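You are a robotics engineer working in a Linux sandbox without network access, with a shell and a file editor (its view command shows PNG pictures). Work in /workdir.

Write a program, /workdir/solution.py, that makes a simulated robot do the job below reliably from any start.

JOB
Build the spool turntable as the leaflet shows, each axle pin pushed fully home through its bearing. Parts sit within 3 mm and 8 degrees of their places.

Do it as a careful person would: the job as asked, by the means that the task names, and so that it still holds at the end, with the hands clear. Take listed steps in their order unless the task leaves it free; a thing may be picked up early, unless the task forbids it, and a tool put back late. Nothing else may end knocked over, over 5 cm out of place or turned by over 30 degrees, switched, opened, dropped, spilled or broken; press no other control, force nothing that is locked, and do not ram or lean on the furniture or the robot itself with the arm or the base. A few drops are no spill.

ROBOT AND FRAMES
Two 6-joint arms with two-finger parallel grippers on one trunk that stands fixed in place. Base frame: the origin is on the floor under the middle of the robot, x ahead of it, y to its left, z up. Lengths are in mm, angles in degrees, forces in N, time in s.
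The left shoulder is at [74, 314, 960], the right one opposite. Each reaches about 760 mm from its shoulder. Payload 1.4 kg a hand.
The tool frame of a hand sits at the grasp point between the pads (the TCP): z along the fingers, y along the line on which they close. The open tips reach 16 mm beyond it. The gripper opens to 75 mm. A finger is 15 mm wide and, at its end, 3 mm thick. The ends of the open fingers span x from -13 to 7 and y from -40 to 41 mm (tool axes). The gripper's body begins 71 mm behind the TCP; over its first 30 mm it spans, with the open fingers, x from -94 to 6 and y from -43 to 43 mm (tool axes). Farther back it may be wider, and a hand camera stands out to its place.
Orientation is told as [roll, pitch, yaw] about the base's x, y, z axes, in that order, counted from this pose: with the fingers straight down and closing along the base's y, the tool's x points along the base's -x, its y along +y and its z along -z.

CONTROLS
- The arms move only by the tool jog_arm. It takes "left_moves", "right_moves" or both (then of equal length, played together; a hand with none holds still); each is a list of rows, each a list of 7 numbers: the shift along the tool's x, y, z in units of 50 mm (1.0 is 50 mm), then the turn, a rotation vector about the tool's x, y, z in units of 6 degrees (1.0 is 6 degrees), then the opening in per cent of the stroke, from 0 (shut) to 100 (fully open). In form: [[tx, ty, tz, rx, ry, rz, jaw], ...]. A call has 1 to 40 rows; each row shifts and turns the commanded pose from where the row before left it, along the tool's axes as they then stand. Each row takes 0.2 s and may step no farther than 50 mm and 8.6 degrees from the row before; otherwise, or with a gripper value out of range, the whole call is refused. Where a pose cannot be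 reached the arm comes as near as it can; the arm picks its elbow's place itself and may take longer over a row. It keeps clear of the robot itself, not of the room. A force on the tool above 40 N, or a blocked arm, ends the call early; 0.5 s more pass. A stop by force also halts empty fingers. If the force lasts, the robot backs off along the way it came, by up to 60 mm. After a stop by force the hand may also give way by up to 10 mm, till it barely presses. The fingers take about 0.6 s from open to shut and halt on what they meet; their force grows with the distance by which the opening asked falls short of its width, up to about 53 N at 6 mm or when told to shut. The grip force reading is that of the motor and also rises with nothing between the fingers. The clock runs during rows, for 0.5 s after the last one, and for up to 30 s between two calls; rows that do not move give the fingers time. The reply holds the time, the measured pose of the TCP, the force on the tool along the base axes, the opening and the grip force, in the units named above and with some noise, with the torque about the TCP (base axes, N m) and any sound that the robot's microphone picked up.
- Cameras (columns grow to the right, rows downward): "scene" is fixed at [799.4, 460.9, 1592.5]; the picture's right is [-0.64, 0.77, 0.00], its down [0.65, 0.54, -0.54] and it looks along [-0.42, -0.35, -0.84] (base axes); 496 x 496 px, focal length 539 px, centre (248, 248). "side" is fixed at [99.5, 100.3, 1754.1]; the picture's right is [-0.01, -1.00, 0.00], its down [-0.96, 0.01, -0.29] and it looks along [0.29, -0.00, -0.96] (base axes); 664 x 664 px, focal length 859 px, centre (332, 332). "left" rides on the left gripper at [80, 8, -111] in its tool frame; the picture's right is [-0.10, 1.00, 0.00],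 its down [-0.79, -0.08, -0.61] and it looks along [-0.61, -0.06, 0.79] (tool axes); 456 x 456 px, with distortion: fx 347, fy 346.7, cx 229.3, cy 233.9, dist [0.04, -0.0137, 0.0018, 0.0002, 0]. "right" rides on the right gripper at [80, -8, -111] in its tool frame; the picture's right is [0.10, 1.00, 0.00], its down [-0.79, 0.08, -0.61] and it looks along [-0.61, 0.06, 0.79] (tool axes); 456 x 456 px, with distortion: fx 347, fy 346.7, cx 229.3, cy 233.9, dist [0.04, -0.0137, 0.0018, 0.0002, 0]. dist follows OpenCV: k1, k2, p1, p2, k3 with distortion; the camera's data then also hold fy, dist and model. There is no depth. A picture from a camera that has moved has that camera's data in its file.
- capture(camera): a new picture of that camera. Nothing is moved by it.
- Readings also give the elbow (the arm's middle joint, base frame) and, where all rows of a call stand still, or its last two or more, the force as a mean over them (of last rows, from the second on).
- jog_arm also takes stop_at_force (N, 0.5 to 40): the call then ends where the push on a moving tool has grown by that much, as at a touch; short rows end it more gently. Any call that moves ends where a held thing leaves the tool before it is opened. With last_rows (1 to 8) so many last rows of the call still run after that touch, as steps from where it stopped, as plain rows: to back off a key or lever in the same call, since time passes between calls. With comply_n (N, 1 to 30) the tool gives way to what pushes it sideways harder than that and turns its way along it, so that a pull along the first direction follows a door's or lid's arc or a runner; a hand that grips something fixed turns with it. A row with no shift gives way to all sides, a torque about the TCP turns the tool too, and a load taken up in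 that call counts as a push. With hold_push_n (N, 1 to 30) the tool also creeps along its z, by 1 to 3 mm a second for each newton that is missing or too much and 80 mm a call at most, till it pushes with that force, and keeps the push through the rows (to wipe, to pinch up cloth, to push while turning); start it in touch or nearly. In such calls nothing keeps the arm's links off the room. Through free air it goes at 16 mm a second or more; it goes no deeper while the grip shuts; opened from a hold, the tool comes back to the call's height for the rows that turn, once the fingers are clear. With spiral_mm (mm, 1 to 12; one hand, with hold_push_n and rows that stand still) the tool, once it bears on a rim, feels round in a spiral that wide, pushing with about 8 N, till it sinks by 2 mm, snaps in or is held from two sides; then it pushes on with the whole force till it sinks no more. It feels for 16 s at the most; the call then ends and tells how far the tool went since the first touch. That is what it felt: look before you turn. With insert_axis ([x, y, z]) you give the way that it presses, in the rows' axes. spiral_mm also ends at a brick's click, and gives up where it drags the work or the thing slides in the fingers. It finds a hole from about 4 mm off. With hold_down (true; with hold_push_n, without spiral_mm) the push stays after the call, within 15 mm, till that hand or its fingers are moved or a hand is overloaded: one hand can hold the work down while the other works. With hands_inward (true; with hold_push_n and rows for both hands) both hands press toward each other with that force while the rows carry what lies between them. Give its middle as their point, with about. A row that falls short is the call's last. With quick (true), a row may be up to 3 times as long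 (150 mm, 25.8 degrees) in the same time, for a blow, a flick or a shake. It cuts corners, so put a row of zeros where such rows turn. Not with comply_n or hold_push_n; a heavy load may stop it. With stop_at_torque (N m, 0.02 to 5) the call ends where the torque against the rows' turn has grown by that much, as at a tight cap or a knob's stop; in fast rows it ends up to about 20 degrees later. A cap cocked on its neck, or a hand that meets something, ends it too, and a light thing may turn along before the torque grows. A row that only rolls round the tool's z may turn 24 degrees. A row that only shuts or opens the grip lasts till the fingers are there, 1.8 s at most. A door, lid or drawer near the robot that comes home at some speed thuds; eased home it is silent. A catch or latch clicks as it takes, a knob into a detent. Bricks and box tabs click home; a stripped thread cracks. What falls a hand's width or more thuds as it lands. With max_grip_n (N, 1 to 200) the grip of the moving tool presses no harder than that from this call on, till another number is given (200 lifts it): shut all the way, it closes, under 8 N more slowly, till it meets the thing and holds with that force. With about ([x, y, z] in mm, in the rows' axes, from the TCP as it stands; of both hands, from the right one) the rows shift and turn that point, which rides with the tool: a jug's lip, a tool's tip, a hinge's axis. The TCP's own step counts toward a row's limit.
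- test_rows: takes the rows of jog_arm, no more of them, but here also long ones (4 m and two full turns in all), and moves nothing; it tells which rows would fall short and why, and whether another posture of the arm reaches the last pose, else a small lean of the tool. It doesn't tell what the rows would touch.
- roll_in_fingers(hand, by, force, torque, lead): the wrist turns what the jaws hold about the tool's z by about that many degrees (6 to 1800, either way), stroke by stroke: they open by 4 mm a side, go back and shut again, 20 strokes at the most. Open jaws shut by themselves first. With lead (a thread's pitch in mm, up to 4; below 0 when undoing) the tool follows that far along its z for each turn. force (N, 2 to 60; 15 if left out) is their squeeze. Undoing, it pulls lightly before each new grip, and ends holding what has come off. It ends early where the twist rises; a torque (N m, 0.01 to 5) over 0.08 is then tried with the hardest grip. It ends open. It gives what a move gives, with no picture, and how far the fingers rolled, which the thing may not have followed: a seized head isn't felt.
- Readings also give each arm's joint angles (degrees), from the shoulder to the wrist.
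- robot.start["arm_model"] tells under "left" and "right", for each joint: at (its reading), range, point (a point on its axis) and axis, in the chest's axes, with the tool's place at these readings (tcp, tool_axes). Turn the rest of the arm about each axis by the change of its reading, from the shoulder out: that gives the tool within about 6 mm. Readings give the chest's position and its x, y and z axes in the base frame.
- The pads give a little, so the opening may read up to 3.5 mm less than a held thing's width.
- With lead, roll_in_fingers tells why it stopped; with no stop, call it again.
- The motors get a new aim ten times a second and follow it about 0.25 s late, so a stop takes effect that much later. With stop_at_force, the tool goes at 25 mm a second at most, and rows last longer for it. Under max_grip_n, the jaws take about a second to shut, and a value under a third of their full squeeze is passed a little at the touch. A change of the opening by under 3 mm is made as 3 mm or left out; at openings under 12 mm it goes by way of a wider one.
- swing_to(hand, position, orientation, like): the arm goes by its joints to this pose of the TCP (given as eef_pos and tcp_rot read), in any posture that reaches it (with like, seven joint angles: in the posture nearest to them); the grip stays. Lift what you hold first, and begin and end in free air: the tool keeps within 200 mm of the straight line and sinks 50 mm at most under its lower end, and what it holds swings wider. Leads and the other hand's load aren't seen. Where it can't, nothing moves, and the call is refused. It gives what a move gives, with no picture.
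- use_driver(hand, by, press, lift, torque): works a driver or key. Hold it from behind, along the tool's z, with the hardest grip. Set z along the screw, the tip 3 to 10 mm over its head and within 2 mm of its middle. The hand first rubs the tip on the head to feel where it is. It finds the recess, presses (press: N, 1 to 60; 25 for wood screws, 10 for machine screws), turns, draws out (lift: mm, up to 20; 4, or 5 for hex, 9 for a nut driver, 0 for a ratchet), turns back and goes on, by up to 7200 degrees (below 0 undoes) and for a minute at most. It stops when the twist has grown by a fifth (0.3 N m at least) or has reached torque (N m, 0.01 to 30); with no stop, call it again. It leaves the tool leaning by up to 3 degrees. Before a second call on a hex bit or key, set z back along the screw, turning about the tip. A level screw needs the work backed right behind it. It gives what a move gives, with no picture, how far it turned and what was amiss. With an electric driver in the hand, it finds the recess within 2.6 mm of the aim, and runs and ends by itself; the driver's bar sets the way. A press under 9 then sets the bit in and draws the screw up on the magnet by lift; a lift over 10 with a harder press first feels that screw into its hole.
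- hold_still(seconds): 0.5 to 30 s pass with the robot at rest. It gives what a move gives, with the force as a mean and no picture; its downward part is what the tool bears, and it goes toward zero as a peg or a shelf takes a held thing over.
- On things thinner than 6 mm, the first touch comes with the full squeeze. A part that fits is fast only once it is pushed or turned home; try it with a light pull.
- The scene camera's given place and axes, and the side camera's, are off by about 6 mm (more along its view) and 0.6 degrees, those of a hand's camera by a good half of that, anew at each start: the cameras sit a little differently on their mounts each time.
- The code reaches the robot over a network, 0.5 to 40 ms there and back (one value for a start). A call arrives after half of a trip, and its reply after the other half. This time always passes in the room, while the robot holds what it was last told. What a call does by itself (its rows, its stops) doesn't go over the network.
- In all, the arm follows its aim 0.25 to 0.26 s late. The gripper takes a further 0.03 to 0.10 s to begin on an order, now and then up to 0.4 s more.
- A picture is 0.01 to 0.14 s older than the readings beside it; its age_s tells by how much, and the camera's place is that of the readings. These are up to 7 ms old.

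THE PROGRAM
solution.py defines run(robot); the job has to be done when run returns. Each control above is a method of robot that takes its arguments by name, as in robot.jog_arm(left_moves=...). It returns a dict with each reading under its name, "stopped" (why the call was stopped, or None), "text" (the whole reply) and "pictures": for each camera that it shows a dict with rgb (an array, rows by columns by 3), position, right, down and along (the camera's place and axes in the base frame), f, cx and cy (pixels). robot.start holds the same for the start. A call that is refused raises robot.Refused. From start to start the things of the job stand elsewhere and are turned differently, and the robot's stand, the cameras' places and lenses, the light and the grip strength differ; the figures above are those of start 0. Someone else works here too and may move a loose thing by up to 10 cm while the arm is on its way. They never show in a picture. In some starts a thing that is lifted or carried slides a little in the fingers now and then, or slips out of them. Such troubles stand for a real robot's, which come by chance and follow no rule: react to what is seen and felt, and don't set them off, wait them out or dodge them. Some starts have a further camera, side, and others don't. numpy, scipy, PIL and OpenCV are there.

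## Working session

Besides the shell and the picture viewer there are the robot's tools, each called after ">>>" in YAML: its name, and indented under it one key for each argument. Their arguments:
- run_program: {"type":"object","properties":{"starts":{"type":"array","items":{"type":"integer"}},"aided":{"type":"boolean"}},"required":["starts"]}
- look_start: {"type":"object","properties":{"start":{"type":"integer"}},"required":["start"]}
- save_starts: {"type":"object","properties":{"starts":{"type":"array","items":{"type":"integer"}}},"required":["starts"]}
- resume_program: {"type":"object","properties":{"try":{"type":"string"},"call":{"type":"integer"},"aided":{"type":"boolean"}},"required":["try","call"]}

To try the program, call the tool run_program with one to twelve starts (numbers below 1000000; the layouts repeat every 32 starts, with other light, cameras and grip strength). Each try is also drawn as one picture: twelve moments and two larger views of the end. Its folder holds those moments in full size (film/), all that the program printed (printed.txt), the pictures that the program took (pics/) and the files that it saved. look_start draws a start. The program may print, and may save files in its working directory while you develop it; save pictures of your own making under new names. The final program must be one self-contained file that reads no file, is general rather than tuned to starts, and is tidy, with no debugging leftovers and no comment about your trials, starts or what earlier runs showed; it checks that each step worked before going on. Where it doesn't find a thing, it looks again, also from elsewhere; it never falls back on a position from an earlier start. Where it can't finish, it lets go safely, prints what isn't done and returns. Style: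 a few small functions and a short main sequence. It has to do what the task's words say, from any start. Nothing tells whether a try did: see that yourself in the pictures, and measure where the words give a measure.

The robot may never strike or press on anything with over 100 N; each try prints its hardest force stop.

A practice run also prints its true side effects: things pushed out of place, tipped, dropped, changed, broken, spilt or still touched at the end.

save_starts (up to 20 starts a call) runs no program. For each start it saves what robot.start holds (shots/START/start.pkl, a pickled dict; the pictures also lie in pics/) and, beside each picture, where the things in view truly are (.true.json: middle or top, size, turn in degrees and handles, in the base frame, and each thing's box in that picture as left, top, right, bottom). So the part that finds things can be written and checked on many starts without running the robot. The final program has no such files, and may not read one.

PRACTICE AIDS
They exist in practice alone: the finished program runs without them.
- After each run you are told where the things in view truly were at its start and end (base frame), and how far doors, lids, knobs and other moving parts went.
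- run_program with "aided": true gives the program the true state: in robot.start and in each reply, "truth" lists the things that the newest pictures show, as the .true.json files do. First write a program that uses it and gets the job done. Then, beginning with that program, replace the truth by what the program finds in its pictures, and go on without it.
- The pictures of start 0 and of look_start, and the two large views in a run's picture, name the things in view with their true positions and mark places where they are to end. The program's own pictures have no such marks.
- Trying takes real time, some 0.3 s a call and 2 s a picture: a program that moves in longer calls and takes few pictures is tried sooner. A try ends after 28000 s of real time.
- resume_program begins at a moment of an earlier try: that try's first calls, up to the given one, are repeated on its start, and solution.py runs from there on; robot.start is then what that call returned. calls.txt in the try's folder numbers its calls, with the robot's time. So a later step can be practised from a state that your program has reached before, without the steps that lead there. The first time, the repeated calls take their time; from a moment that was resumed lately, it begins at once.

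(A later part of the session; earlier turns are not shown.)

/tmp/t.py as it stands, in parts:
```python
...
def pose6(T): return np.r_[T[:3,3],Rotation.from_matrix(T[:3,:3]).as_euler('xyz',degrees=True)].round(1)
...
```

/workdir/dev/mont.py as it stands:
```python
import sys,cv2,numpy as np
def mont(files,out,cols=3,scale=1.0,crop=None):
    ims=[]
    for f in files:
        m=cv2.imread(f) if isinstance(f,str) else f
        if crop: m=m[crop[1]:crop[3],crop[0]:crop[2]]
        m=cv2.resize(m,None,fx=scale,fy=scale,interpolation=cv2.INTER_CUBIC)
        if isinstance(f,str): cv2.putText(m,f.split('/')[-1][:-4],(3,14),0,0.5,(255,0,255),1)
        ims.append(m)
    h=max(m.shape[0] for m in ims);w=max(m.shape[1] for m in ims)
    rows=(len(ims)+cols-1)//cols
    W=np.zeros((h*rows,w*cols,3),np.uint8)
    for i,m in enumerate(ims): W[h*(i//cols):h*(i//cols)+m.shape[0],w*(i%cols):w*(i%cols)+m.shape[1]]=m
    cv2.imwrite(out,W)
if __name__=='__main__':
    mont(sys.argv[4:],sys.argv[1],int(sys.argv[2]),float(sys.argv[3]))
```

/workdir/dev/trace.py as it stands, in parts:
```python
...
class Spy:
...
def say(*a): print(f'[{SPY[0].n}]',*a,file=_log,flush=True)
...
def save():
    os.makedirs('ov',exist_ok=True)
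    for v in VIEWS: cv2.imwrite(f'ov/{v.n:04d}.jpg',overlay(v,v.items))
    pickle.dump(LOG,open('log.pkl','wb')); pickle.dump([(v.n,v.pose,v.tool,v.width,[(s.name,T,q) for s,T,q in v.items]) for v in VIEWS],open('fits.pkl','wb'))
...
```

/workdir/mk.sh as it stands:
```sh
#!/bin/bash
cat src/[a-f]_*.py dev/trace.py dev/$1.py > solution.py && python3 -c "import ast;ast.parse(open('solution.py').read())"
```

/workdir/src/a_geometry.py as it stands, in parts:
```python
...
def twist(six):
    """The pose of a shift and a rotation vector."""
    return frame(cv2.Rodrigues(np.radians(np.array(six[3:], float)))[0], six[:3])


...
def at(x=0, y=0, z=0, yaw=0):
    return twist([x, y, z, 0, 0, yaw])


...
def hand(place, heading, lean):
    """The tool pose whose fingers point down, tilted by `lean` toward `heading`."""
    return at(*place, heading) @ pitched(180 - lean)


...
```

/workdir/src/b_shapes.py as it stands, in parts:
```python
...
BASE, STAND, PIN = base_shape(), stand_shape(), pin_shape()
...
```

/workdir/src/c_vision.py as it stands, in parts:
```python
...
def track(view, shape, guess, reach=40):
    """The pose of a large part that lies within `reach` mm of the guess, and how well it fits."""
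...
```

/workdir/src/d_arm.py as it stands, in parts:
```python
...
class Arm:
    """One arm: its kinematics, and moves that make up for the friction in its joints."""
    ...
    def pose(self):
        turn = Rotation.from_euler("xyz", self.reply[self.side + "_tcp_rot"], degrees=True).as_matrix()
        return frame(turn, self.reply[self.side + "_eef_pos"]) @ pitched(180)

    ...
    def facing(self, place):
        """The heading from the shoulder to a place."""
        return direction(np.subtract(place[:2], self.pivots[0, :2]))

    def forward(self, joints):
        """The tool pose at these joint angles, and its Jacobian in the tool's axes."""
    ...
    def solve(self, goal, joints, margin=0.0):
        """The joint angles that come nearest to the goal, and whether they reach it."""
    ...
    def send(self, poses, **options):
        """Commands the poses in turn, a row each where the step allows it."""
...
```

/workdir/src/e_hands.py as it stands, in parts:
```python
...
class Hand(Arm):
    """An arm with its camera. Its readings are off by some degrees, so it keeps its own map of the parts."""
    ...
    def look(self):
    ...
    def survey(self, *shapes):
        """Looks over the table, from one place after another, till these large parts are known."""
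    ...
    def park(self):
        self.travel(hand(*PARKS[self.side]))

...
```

```bash
cd /workdir; cat > dev/x2.py <<'E'
def run(robot):
    import time
    robot=Spy(robot)
    try:
        L=Hand(robot,'left'); L.park(); L.survey(STAND)
        G=L.known[STAND]; j0=-L.facing(G[:3,3]); r0=norm(G[:2,3]-L.pivots[0,:2])
        def posture(j3):
            best=None
            for j1 in np.arange(20,85,.5):
                for lean in np.arange(5,44,1.):
                    q=np.array([j0,j1,j3,180-lean-j1-j3,90,0]); 
                    if abs(q[3])>80: continue
                    p=L.forward(q)[0]; c=abs(p[2,3]-860)+abs(norm(p[:2,3]-L.pivots[0,:2])-r0)*.3
                    if best is None or c<best[0]: best=c,q
            return best[1]
        for j3 in (70,55,45,37,30,22,30,45,22,60):
            q=posture(j3); a=L.joints
            L.send([L.forward(a+(q-a)*s)[0] for s in np.linspace(0,1,9)[1:]]+[L.forward(q)[0]]*2)
            for k in range(3):
                if k: L.reply=robot.hold_still(seconds=[0,.5,2][k])
                v=L.look(); T,qq=max((track(v,STAND,v.pose@twist([0,0,0,a_,0,0])@inv(v.pose)@G,60) for a_ in (-6,0,6)),key=lambda f:f[1])
                say('J3',j3,k,'q',round(qq,2),'meas-cmd',L.joints-q,'stand',pose6(T),'F',L.reply['left_wrist_force'])
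    finally: save()
E
./mk.sh x2
```

```text
(no output)
```

>>> run_program:
  starts: [4,21]
  aided: true

```text
start 4: the program ran to its end; ended at 98 s after 63 calls; force stops 0; side effects: none; picture: runs/016_start4/film.png
truly, at the start (base frame, mm): teal turntable base middle [488.0, -52.0, 748.0], turned 88.0 degrees; skate bearing middle [613.0, 248.0, 750.0], turned -149.0 degrees; yellow axle pin middle [521.0, 260.0, 745.0], turned -110.0 degrees; skate bearing middle [610.0, 202.0, 750.0], turned -150.0 degrees; yellow axle pin middle [505.0, 217.0, 745.0], turned -110.0 degrees; skate bearing middle [607.0, 156.0, 750.0], turned -150.0 degrees; yellow axle pin middle [489.0, 173.0, 745.0], turned -110.0 degrees; skate bearing middle [605.0, 112.0, 751.0], turned -93.0 degrees; orange spool platter middle [495.0, -223.0, 746.0], turned 99.0 degrees; knurled collar middle [450.0, 700.0, 736.0], turned -90.0 degrees; blue silicone sock middle [520.0, 650.0, 744.0], turned -90.0 degrees; red scrap tray middle [560.0, 520.0, 741.0], turned -90.0 degrees; orange cooling duct middle [610.0, 660.0, 748.0], turned -90.0 degrees; pin board middle [505.0, 217.0, 736.0], turned -110.0 degrees
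truly, at the end (base frame, mm): teal turntable base middle [488.0, -52.0, 748.0], turned 88.0 degrees; skate bearing middle [613.0, 248.0, 750.0], turned -149.0 degrees; yellow axle pin middle [521.0, 260.0, 745.0], turned -110.0 degrees; skate bearing middle [610.0, 202.0, 750.0], turned -150.0 degrees; yellow axle pin middle [505.0, 217.0, 745.0], turned -110.0 degrees; skate bearing middle [607.0, 156.0, 750.0], turned -150.0 degrees; yellow axle pin middle [489.0, 173.0, 745.0], turned -110.0 degrees; skate bearing middle [605.0, 112.0, 751.0], turned -93.0 degrees; orange spool platter middle [495.0, -223.0, 746.0], turned 99.0 degrees; bearing stand middle [609.0, 180.0, 741.0], turned -93.0 degrees; turntable leaflet middle [779.0, 185.0, 863.0], turned -90.0 degrees; pin board middle [505.0, 217.0, 736.0], turned -110.0 degrees; walnut top plate middle [945.0, 220.0, 745.0], turned 90.0 degrees; plate rest middle [945.0, 220.0, 736.0], turned 90.0 degrees; red scrap tray middle [560.0, 520.0, 741.0], turned -90.0 degrees; red hand wheel middle [1040.0, 150.0, 743.0], turned 90.0 degrees

start 21: the program ran to its end; ended at 94 s after 63 calls; force stops 0; side effects: none; picture: runs/016_start21/film.png
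truly, at the start (base frame, mm): teal turntable base middle [538.0, 36.0, 748.0], turned -158.0 degrees; skate bearing middle [666.0, 208.0, 750.0], turned -146.0 degrees; yellow axle pin middle [456.0, 279.0, 745.0], turned -64.0 degrees; skate bearing middle [666.0, 162.0, 750.0], turned -146.0 degrees; yellow axle pin middle [476.0, 237.0, 745.0], turned -64.0 degrees; skate bearing middle [666.0, 116.0, 750.0], turned -147.0 degrees; yellow axle pin middle [496.0, 196.0, 745.0], turned -64.0 degrees; skate bearing middle [666.0, 72.0, 751.0], turned -90.0 degrees; orange spool platter middle [529.0, -253.0, 746.0], turned -23.0 degrees; pin board middle [476.0, 237.0, 736.0], turned -64.0 degrees; bearing stand middle [666.0, 140.0, 741.0], turned -90.0 degrees
truly, at the end (base frame, mm): teal turntable base middle [538.0, 36.0, 748.0], turned -158.0 degrees; skate bearing middle [666.0, 208.0, 750.0], turned -146.0 degrees; yellow axle pin middle [456.0, 279.0, 745.0], turned -64.0 degrees; skate bearing middle [666.0, 162.0, 750.0], turned -146.0 degrees; yellow axle pin middle [476.0, 237.0, 745.0], turned -64.0 degrees; skate bearing middle [666.0, 116.0, 750.0], turned -147.0 degrees; yellow axle pin middle [496.0, 196.0, 745.0], turned -64.0 degrees; skate bearing middle [666.0, 72.0, 751.0], turned -90.0 degrees; orange spool platter middle [529.0, -253.0, 746.0], turned -23.0 degrees; bearing stand middle [666.0, 140.0, 741.0], turned -90.0 degrees; turntable leaflet middle [829.0, 235.0, 863.0], turned -90.0 degrees; pin board middle [476.0, 237.0, 736.0], turned -64.0 degrees; winder leaflet middle [831.0, -190.0, 863.0], turned 90.0 degrees; winder base middle [1040.0, 10.0, 755.0], turned 90.0 degrees; red scrap tray middle [610.0, 570.0, 741.0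], turned -90.0 degrees
```

```bash
cd /workdir; grep -h J3 runs/016_start4/trace.txt | cut -c1-170; echo;  grep -h J3 runs/016_start21/trace.txt | cut -c1-170
```

```text
[5] J3 70 0 q 0.73 meas-cmd [ 0.67 -0.28 -0.45  1.83  0.62  0.8 ] stand [617.1 178.  738.5   3.    0.8 -94.7] F [-2.5, -0.4, 0.5]
[7] J3 70 1 q 0.71 meas-cmd [ 0.65 -0.3  -0.4   1.7   0.61  0.79] stand [617.5 177.8 738.2   3.1   0.7 -94.7] F [-2.5, 0.7, 0.3]
[9] J3 70 2 q 0.73 meas-cmd [ 0.6  -0.22 -0.54  1.76  0.59  0.75] stand [617.3 177.9 737.9   2.9   0.8 -94.7] F [-3.1, 1.7, 0.4]
[11] J3 55 0 q 0.75 meas-cmd [ 0.44 -1.56  1.33 -0.96  0.48  0.58] stand [617.6 177.9 736.7   3.    0.8 -94.8] F [-2.4, 0.5, 0.0]
[13] J3 55 1 q 0.75 meas-cmd [ 0.43 -1.54  1.29 -0.95  0.47  0.57] stand [618.  177.7 736.5   2.8   0.7 -94.9] F [-3.6, 0.7, 0.0]
[15] J3 55 2 q 0.76 meas-cmd [ 0.41 -1.5   1.19 -0.89  0.52  0.64] stand [617.6 177.8 736.8   3.    0.8 -94.7] F [-3.0, 0.6, 0.3]
[17] J3 45 0 q 0.77 meas-cmd [ 0.34 -1.98  2.13 -1.65  0.4   0.51] stand [618.6 177.5 735.6   2.7   0.5 -95.1] F [-3.4, 1.6, -1.1]
[19] J3 45 1 q 0.76 meas-cmd [ 0.33 -1.94  2.07 -1.62  0.39  0.5 ] stand [618.7 177.5 735.6   2.8   0.5 -95.1] F [-3.0, 1.2, -1.0]
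[21] J3 45 2 q 0.75 meas-cmd [ 0.31 -1.89  1.96 -1.57  0.44  0.57] stand [618.6 177.5 735.7   2.7   0.5 -95. ] F [-3.6, 0.2, 0.3]
[23] J3 37 0 q 0.71 meas-cmd [ 0.27 -2.19  2.52 -1.72  0.34  0.47] stand [619.9 176.7 735.3   2.8   0.2 -95.3] F [-3.5, 1.5, -0.4]
[25] J3 37 1 q 0.7 meas-cmd [ 0.26 -2.15  2.45 -1.69  0.34  0.45] stand [619.8 176.8 735.3   2.7   0.2 -95.4] F [-5.0, 1.2, -0.1]
[27] J3 37 2 q 0.71 meas-cmd [ 0.25 -2.06  2.26 -1.58  0.38  0.54] stand [619.8 176.7 735.3   2.7   0.2 -95.3] F [-2.4, 0.3, -0.3]
[29] J3 30 0 q 0.7 meas-cmd [ 0.23 -0.58 -0.44 -0.06  0.41  0.43] stand [623.1 176.1 735.7   2.7   0.2 -95.3] F [-1.4, 0.6, 0.2]
[31] J3 30 1 q 0.69 meas-cmd [ 0.22 -0.51 -0.6   0.03  0.41  0.42] stand [623.6 175.9 736.3   2.8   0.2 -95.3] F [0.6, 0.1, 0.1]
[33] J3 30 2 q 0.7 meas-cmd [ 0.21 -0.34 -0.88  0.23  0.44  0.5 ] stand [623.4 175.9 736.4   2.8   0.2 -95.3] F [1.4, 0.4, 0.9]
[35] J3 22 0 q 0.7 meas-cmd [ 0.21 -2.08  2.26 -1.77  0.4   0.42] stand [628.5 174.2 737.6   2.9   0.2 -95.4] F [-0.4, -0.2, 0.5]
[37] J3 22 1 q 0.7 meas-cmd [ 0.21 -1.98  2.09 -1.7   0.4   0.41] stand [628.6 174.1 737.7   2.9   0.3 -95.3] F [-0.6, -0.1, 0.4]
[39] J3 22 2 q 0.68 meas-cmd [ 0.2  -2.03  2.21 -1.77  0.44  0.5 ] stand [628.5 174.1 737.8   2.9   0.3 -95.2] F [-1.1, 0.3, 0.2]
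[41] J3 30 0 q 0.68 meas-cmd [ 0.28  2.02 -1.4   0.98  0.37  0.39] stand [623.  174.  737.4   3.3   0.1 -95.5] F [3.0, -0.7, -0.2]
[43] J3 30 1 q 0.68 meas-cmd [ 0.28  2.03 -1.45  1.02  0.37  0.39] stand [622.9 174.  737.4   3.3   0.1 -95.5] F [2.9, -0.8, 0.1]
[45] J3 30 2 q 0.68 meas-cmd [ 0.28  1.72 -0.85  0.64  0.37  0.39] stand [623.1 174.  737.4   3.3   0.1 -95.5] F [3.1, 0.0, -0.8]
[47] J3 45 0 q 0.69 meas-cmd [ 0.18  1.91 -0.78  0.77  0.4   0.39] stand [619.  176.5 737.3   3.2   0.2 -95.3] F [3.8, -1.0, -0.7]
[49] J3 45 1 q 0.7 meas-cmd [ 0.18  1.91 -0.82  0.81  0.4   0.39] stand [618.8 176.4 737.3   3.1   0.2 -95.4] F [3.9, -1.3, 0.5]
[51] J3 45 2 q 0.68 meas-cmd [ 0.14  1.89 -0.83  0.84  0.28  0.35] stand [618.8 176.3 737.2   3.1   0.1 -95.4] F [3.3, -1.3, 0.4]
[53] J3 22 0 q 0.65 meas-cmd [ 0.16 -1.26  1.31 -0.74  0.37  0.38] stand [645.  169.1 758.5   7.   -0.5 -95.4] F [-2.2, 0.3, 1.0]
[55] J3 22 1 q 0.68 meas-cmd [ 0.15 -1.27  2.6  -0.82  0.36  0.36] stand [628.7 173.7 737.8   3.2   0.2 -95.3] F [-4.8, 1.4, -1.1]
[57] J3 22 2 q 0.67 meas-cmd [ 0.15 -0.98  2.07 -0.48  0.36  0.37] stand [628.5 173.6 737.8   3.2   0.2 -95.3] F [-5.4, 1.6, -0.8]
[59] J3 60 0 q 0.36 meas-cmd [ 0.14  1.48 -0.51  0.64  0.41  0.32] stand [585.4 220.4 749.9   9.4  -1.3 -94.4] F [3.9, -0.9, -0.6]
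[61] J3 60 1 q 0.68 meas-cmd [ 0.15  1.64 -0.42  0.79  0.42  0.34] stand [617.8 177.  738.1   3.3   0.5 -95.1] F [2.9, -0.3, -0.3]
[63] J3 60 2 q 0.69 meas-cmd [ 0.14  1.59 -0.37  0.78  0.41  0.33] stand [617.7 177.1 738.1   3.    0.5 -95.1] F [2.7, -0.3, -0.2]

[5] J3 70 0 q 0.72 meas-cmd [ 0.53 -0.55  0.28  0.97  0.84  0.59] stand [668.5 142.2 728.1  -0.2   1.  -89.4] F [-1.1, 0.3, 0.4]
[7] J3 70 1 q 0.73 meas-cmd [ 0.49 -0.53  0.23  0.9   0.75  0.49] stand [668.2 142.2 728.2  -0.3   1.1 -89.3] F [-1.9, 0.3, 0.3]
[9] J3 70 2 q 0.72 meas-cmd [ 0.48 -0.54  0.16  0.98  0.81  0.55] stand [668.  142.2 728.5  -0.4   1.1 -89.3] F [-0.9, 0.3, -0.2]
[11] J3 55 0 q 0.86 meas-cmd [ 0.44 -1.77  1.87 -1.4   0.73  0.45] stand [667.8 141.5 728.2  -0.5   1.1 -89.1] F [-3.6, 0.8, -0.2]
[13] J3 55 1 q 0.86 meas-cmd [ 0.42 -1.72  1.76 -1.34  0.71  0.43] stand [667.6 141.6 728.4  -0.5   1.2 -89.1] F [-4.0, 0.1, -0.2]
[15] J3 55 2 q 0.86 meas-cmd [ 0.39 -1.66  1.62 -1.26  0.69  0.41] stand [667.9 141.4 728.1  -0.6   1.1 -89.2] F [-3.4, 1.2, -0.4]
[17] J3 45 0 q 0.86 meas-cmd [ 0.37 -2.05  2.2  -1.46  0.59  0.33] stand [667.2 141.8 728.7  -0.7   1.3 -89.1] F [-4.1, 0.8, -0.3]
[19] J3 45 1 q 0.83 meas-cmd [ 0.36 -2.02  2.15 -1.44  0.58  0.32] stand [667.4 141.7 728.4  -0.6   1.2 -89.3] F [-4.9, 1.5, 0.4]
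[21] J3 45 2 q 0.84 meas-cmd [ 0.33 -2.06  2.26 -1.6   0.56  0.3 ] stand [667.6 141.6 728.3  -0.6   1.1 -89.3] F [-3.9, 0.8, 0.0]
[23] J3 37 0 q 0.84 meas-cmd [ 0.34 -1.68  1.13 -0.55  0.59  0.24] stand [667.5 141.7 728.3  -0.7   1.2 -89.4] F [-4.4, 0.6, -1.5]
[25] J3 37 1 q 0.84 meas-cmd [ 0.33 -1.75  1.26 -0.61  0.59  0.24] stand [667.4 141.7 728.3  -0.6   1.2 -89.4] F [-4.1, 0.2, -0.7]
[27] J3 37 2 q 0.87 meas-cmd [ 0.32 -1.66  1.05 -0.49  0.58  0.22] stand [667.  141.8 728.6  -0.6   1.3 -89.2] F [-3.6, 0.1, -0.6]
[29] J3 30 0 q 0.86 meas-cmd [ 0.25 -1.77  1.44 -0.96  0.34  0.17] stand [667.3 141.8 728.6  -0.5   1.2 -89.4] F [-3.9, 1.2, -0.4]
[31] J3 30 1 q 0.86 meas-cmd [ 0.25 -1.72  1.32 -0.91  0.4   0.25] stand [667.2 141.9 728.7  -0.6   1.3 -89.3] F [-4.0, 0.5, -0.1]
[33] J3 30 2 q 0.86 meas-cmd [ 0.23 -1.61  1.11 -0.8   0.39  0.24] stand [667.2 141.7 728.5  -0.7   1.2 -89.4] F [-2.8, 1.4, 0.5]
[35] J3 22 0 q 0.9 meas-cmd [ 0.21 -2.31  2.41 -1.5   0.38  0.22] stand [667.1 141.7 728.6  -0.7   1.3 -89.2] F [-2.9, 0.8, -0.5]
[37] J3 22 1 q 0.89 meas-cmd [ 0.2  -2.23  2.25 -1.42  0.37  0.21] stand [667.4 141.6 728.2  -0.6   1.2 -89.3] F [-2.4, 0.2, -0.2]
[39] J3 22 2 q 0.9 meas-cmd [ 0.18 -2.02  1.84 -1.21  0.36  0.2 ] stand [667.3 141.5 728.3  -0.7   1.1 -89.3] F [-2.3, 0.1, 0.4]
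[41] J3 30 0 q 0.71 meas-cmd [0.22 0.96 0.2  0.14 0.37 0.24] stand [667.4 140.9 729.9  -0.3   1.1 -89.5] F [2.0, -0.3, -0.2]
[43] J3 30 1 q 0.7 meas-cmd [0.22 0.96 0.2  0.14 0.37 0.24] stand [667.6 140.7 729.7  -0.3   1.1 -89.5] F [2.4, -1.5, 0.3]
[45] J3 30 2 q 0.7 meas-cmd [0.23 0.9  0.26 0.14 0.37 0.24] stand [667.3 140.8 729.9  -0.3   1.1 -89.5] F [2.5, -0.7, 0.7]
[47] J3 45 0 q 0.7 meas-cmd [ 0.19  1.71 -0.1   0.39  0.36  0.2 ] stand [668.  140.9 730.   -0.1   1.  -89.5] F [3.5, -1.6, -0.2]
[49] J3 45 1 q 0.7 meas-cmd [ 0.19  1.66 -0.05  0.39  0.36  0.2 ] stand [667.9 140.8 730.1  -0.1   1.  -89.5] F [4.6, -0.7, -0.3]
[51] J3 45 2 q 0.7 meas-cmd [ 0.18  1.64 -0.07  0.42  0.35  0.2 ] stand [668.  140.8 730.   -0.2   1.  -89.6] F [3.8, -0.9, -0.4]
[53] J3 22 0 q 0.9 meas-cmd [ 0.16 -2.4   2.71 -1.92  0.34  0.18] stand [667.2 141.3 728.5  -0.6   1.3 -89.3] F [-2.8, 1.2, -0.9]
[55] J3 22 1 q 0.92 meas-cmd [ 0.15 -2.32  2.55 -1.83  0.34  0.17] stand [667.2 141.4 728.6  -0.7   1.2 -89.3] F [-2.9, 0.6, -0.1]
[57] J3 22 2 q 0.9 meas-cmd [ 0.14 -2.22  2.37 -1.76  0.34  0.17] stand [667.2 141.3 728.6  -0.6   1.3 -89.3] F [-3.1, 0.1, 0.0]
[59] J3 60 0 q 0.7 meas-cmd [ 0.13  1.93 -0.61  0.97  0.34  0.15] stand [668.5 140.9 729.9  -0.    1.  -89.5] F [3.3, -1.0, -0.7]
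[61] J3 60 1 q 0.69 meas-cmd [ 0.15  1.83 -0.4   0.67  0.35  0.17] stand [668.5 140.6 729.6  -0.    1.  -89.5] F [3.4, -1.2, -0.5]
[63] J3 60 2 q 0.71 meas-cmd [ 0.13  1.82 -0.47  0.74  0.34  0.15] stand [668.4 140.8 729.8  -0.1   1.  -89.5] F [3.4, -2.2, -0.1]
```

```bash
cd /workdir
cat > /tmp/t.py <<'E'
exec(open('dev/dv.py').read())
S=pickle.load(open('shots/0/start.pkl','rb'))
class R: start=S
A=Arm(R,'left')
def pinch(ahead, up, lean, heading=0): return at(yaw=heading) @ hand((ahead, 0, up), 0, lean) @ at(-4,0,-14.5)
print('j3 at tip z 750 / 810');print('   ',*['%7d'%l for l in range(10,51,5)])
for r in range(400,681,20):
    row=[]
    for lean in range(10,51,5):
        s=[A.solve(at(60+r,300,z)@pinch(0,0,lean),np.array([0,30,100,30,90,0.])) for z in (750,810)]
        row.append('/'.join('%3d'%q[2] if ok else '  -' for q,ok in s))
    print(r,*row)
import os
rows=[]
for d in sorted(glob.glob('shots/*'),key=lambda x:int(x.split('/')[1])):
    k=int(d.split('/')[1])
    if k>31: continue
    T={}
    for f in glob.glob(d+'/**/*.true.json',recursive=True):
        j=json.load(open(f)); j=j if isinstance(j,list) else j.get('things',j)
        for t in j: T[(t['name'],round(t['centre'][1]))]=t
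    def far(n,sh): return max([round(norm(np.array(t['centre'][:2])-sh)) for t in T.values() if t['name']==n] or [0])
    rows.append((k,far('skate bearing',(60,300)),far('yellow axle pin',(60,300)),far('teal turntable base',(60,300)),far('teal turntable base',(60,-300)),far('orange spool platter',(60,-300))))
print('layout: bearing, pin, base from left; base, platter from right'); print(*rows)
E
python3 /tmp/t.py
```

```text
j3 at tip z 750 / 810
         10      15      20      25      30      35      40      45      50
400  96/ 92 104/100 111/107 117/113 123/120 129/126 134/132 139/137 144/142
420  90/ 85  97/ 93 105/101 111/108 118/114 124/121 129/127 134/132 139/138
440  82/ 78  91/ 86  98/ 94 105/102 112/109 118/115 124/121 129/127 134/133
460  74/ 69  83/ 79  91/ 87  99/ 95 106/103 113/110 119/116 124/122 129/128
480  64/ 59  75/ 70  84/ 80  92/ 89 100/ 97 107/104 113/110 118/117 123/122
500  53/ 46  66/ 60  76/ 72  85/ 81  93/ 90 100/ 97 107/105 113/111 118/117
520  37/ 22  55/ 48  67/ 62  77/ 73  86/ 83  94/ 91 101/ 98 107/105 112/111
540   -/  -  40/ 28  56/ 50  68/ 64  78/ 74  87/ 84  94/ 92 100/ 99 106/105
560   -/  -   -/  -  42/ 32  58/ 52  69/ 65  79/ 76  87/ 84  94/ 92 100/ 99
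580   -/  -   -/  -   -/  -  44/ 36  59/ 54  70/ 67  79/ 77  87/ 85  93/ 92
600   -/  -   -/  -   -/  -   -/  -  46/ 39  60/ 56  70/ 68  79/ 77  86/ 85
620   -/  -   -/  -   -/  -   -/  -  20/  -  47/ 41  60/ 57  70/ 68  78/ 77
640   -/  -   -/  -   -/  -   -/  -   -/  -  24/  -  48/ 43  60/ 58  69/ 68
660   -/  -   -/  -   -/  -   -/  -   -/  -   -/  -  26/  -  47/ 44  59/ 57
680   -/  -   -/  -   -/  -   -/  -   -/  -   -/  -   -/  -  24/  -  46/ 44
layout: bearing, pin, base from left; base, platter from right
(0, 457, 344, 454, 505, 482) (1, 530, 398, 554, 492, 406) (2, 476, 391, 466, 517, 442) (3, 514, 364, 411, 465, 437) (4, 577, 463, 554, 495, 442) (5, 609, 405, 569, 489, 448) (6, 489, 386, 560, 536, 415) (7, 454, 356, 386, 501, 445) (8, 507, 402, 536, 545, 462) (9, 540, 338, 407, 490, 462) (10, 543, 407, 679, 538, 444) (11, 496, 326, 399, 483, 323) (12, 547, 438, 517, 591, 487) (13, 529, 344, 525, 461, 438) (14, 587, 360, 475, 413, 429) (15, 530, 428, 556, 572, 512) (16, 467, 338, 409, 567, 444) (17, 600, 427, 433, 602, 507) (18, 443, 313, 458, 485, 414) (19, 475, 250, 369, 462, 321) (20, 498, 391, 563, 528, 466) (21, 647, 448, 546, 584, 471) (22, 588, 457, 553, 503, 468) (23, 429, 275, 388, 536, 371) (24, 501, 383, 422, 519, 429) (25, 513, 410, 508, 561, 437) (26, 559, 419, 542, 580, 519) (27, 545, 452, 538, 448, 481) (28, 572, 466, 617, 514, 418) (29, 490, 361, 504, 570, 388) (30, 481, 324, 502, 561, 465) (31, 537, 423, 502, 473, 421)
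```

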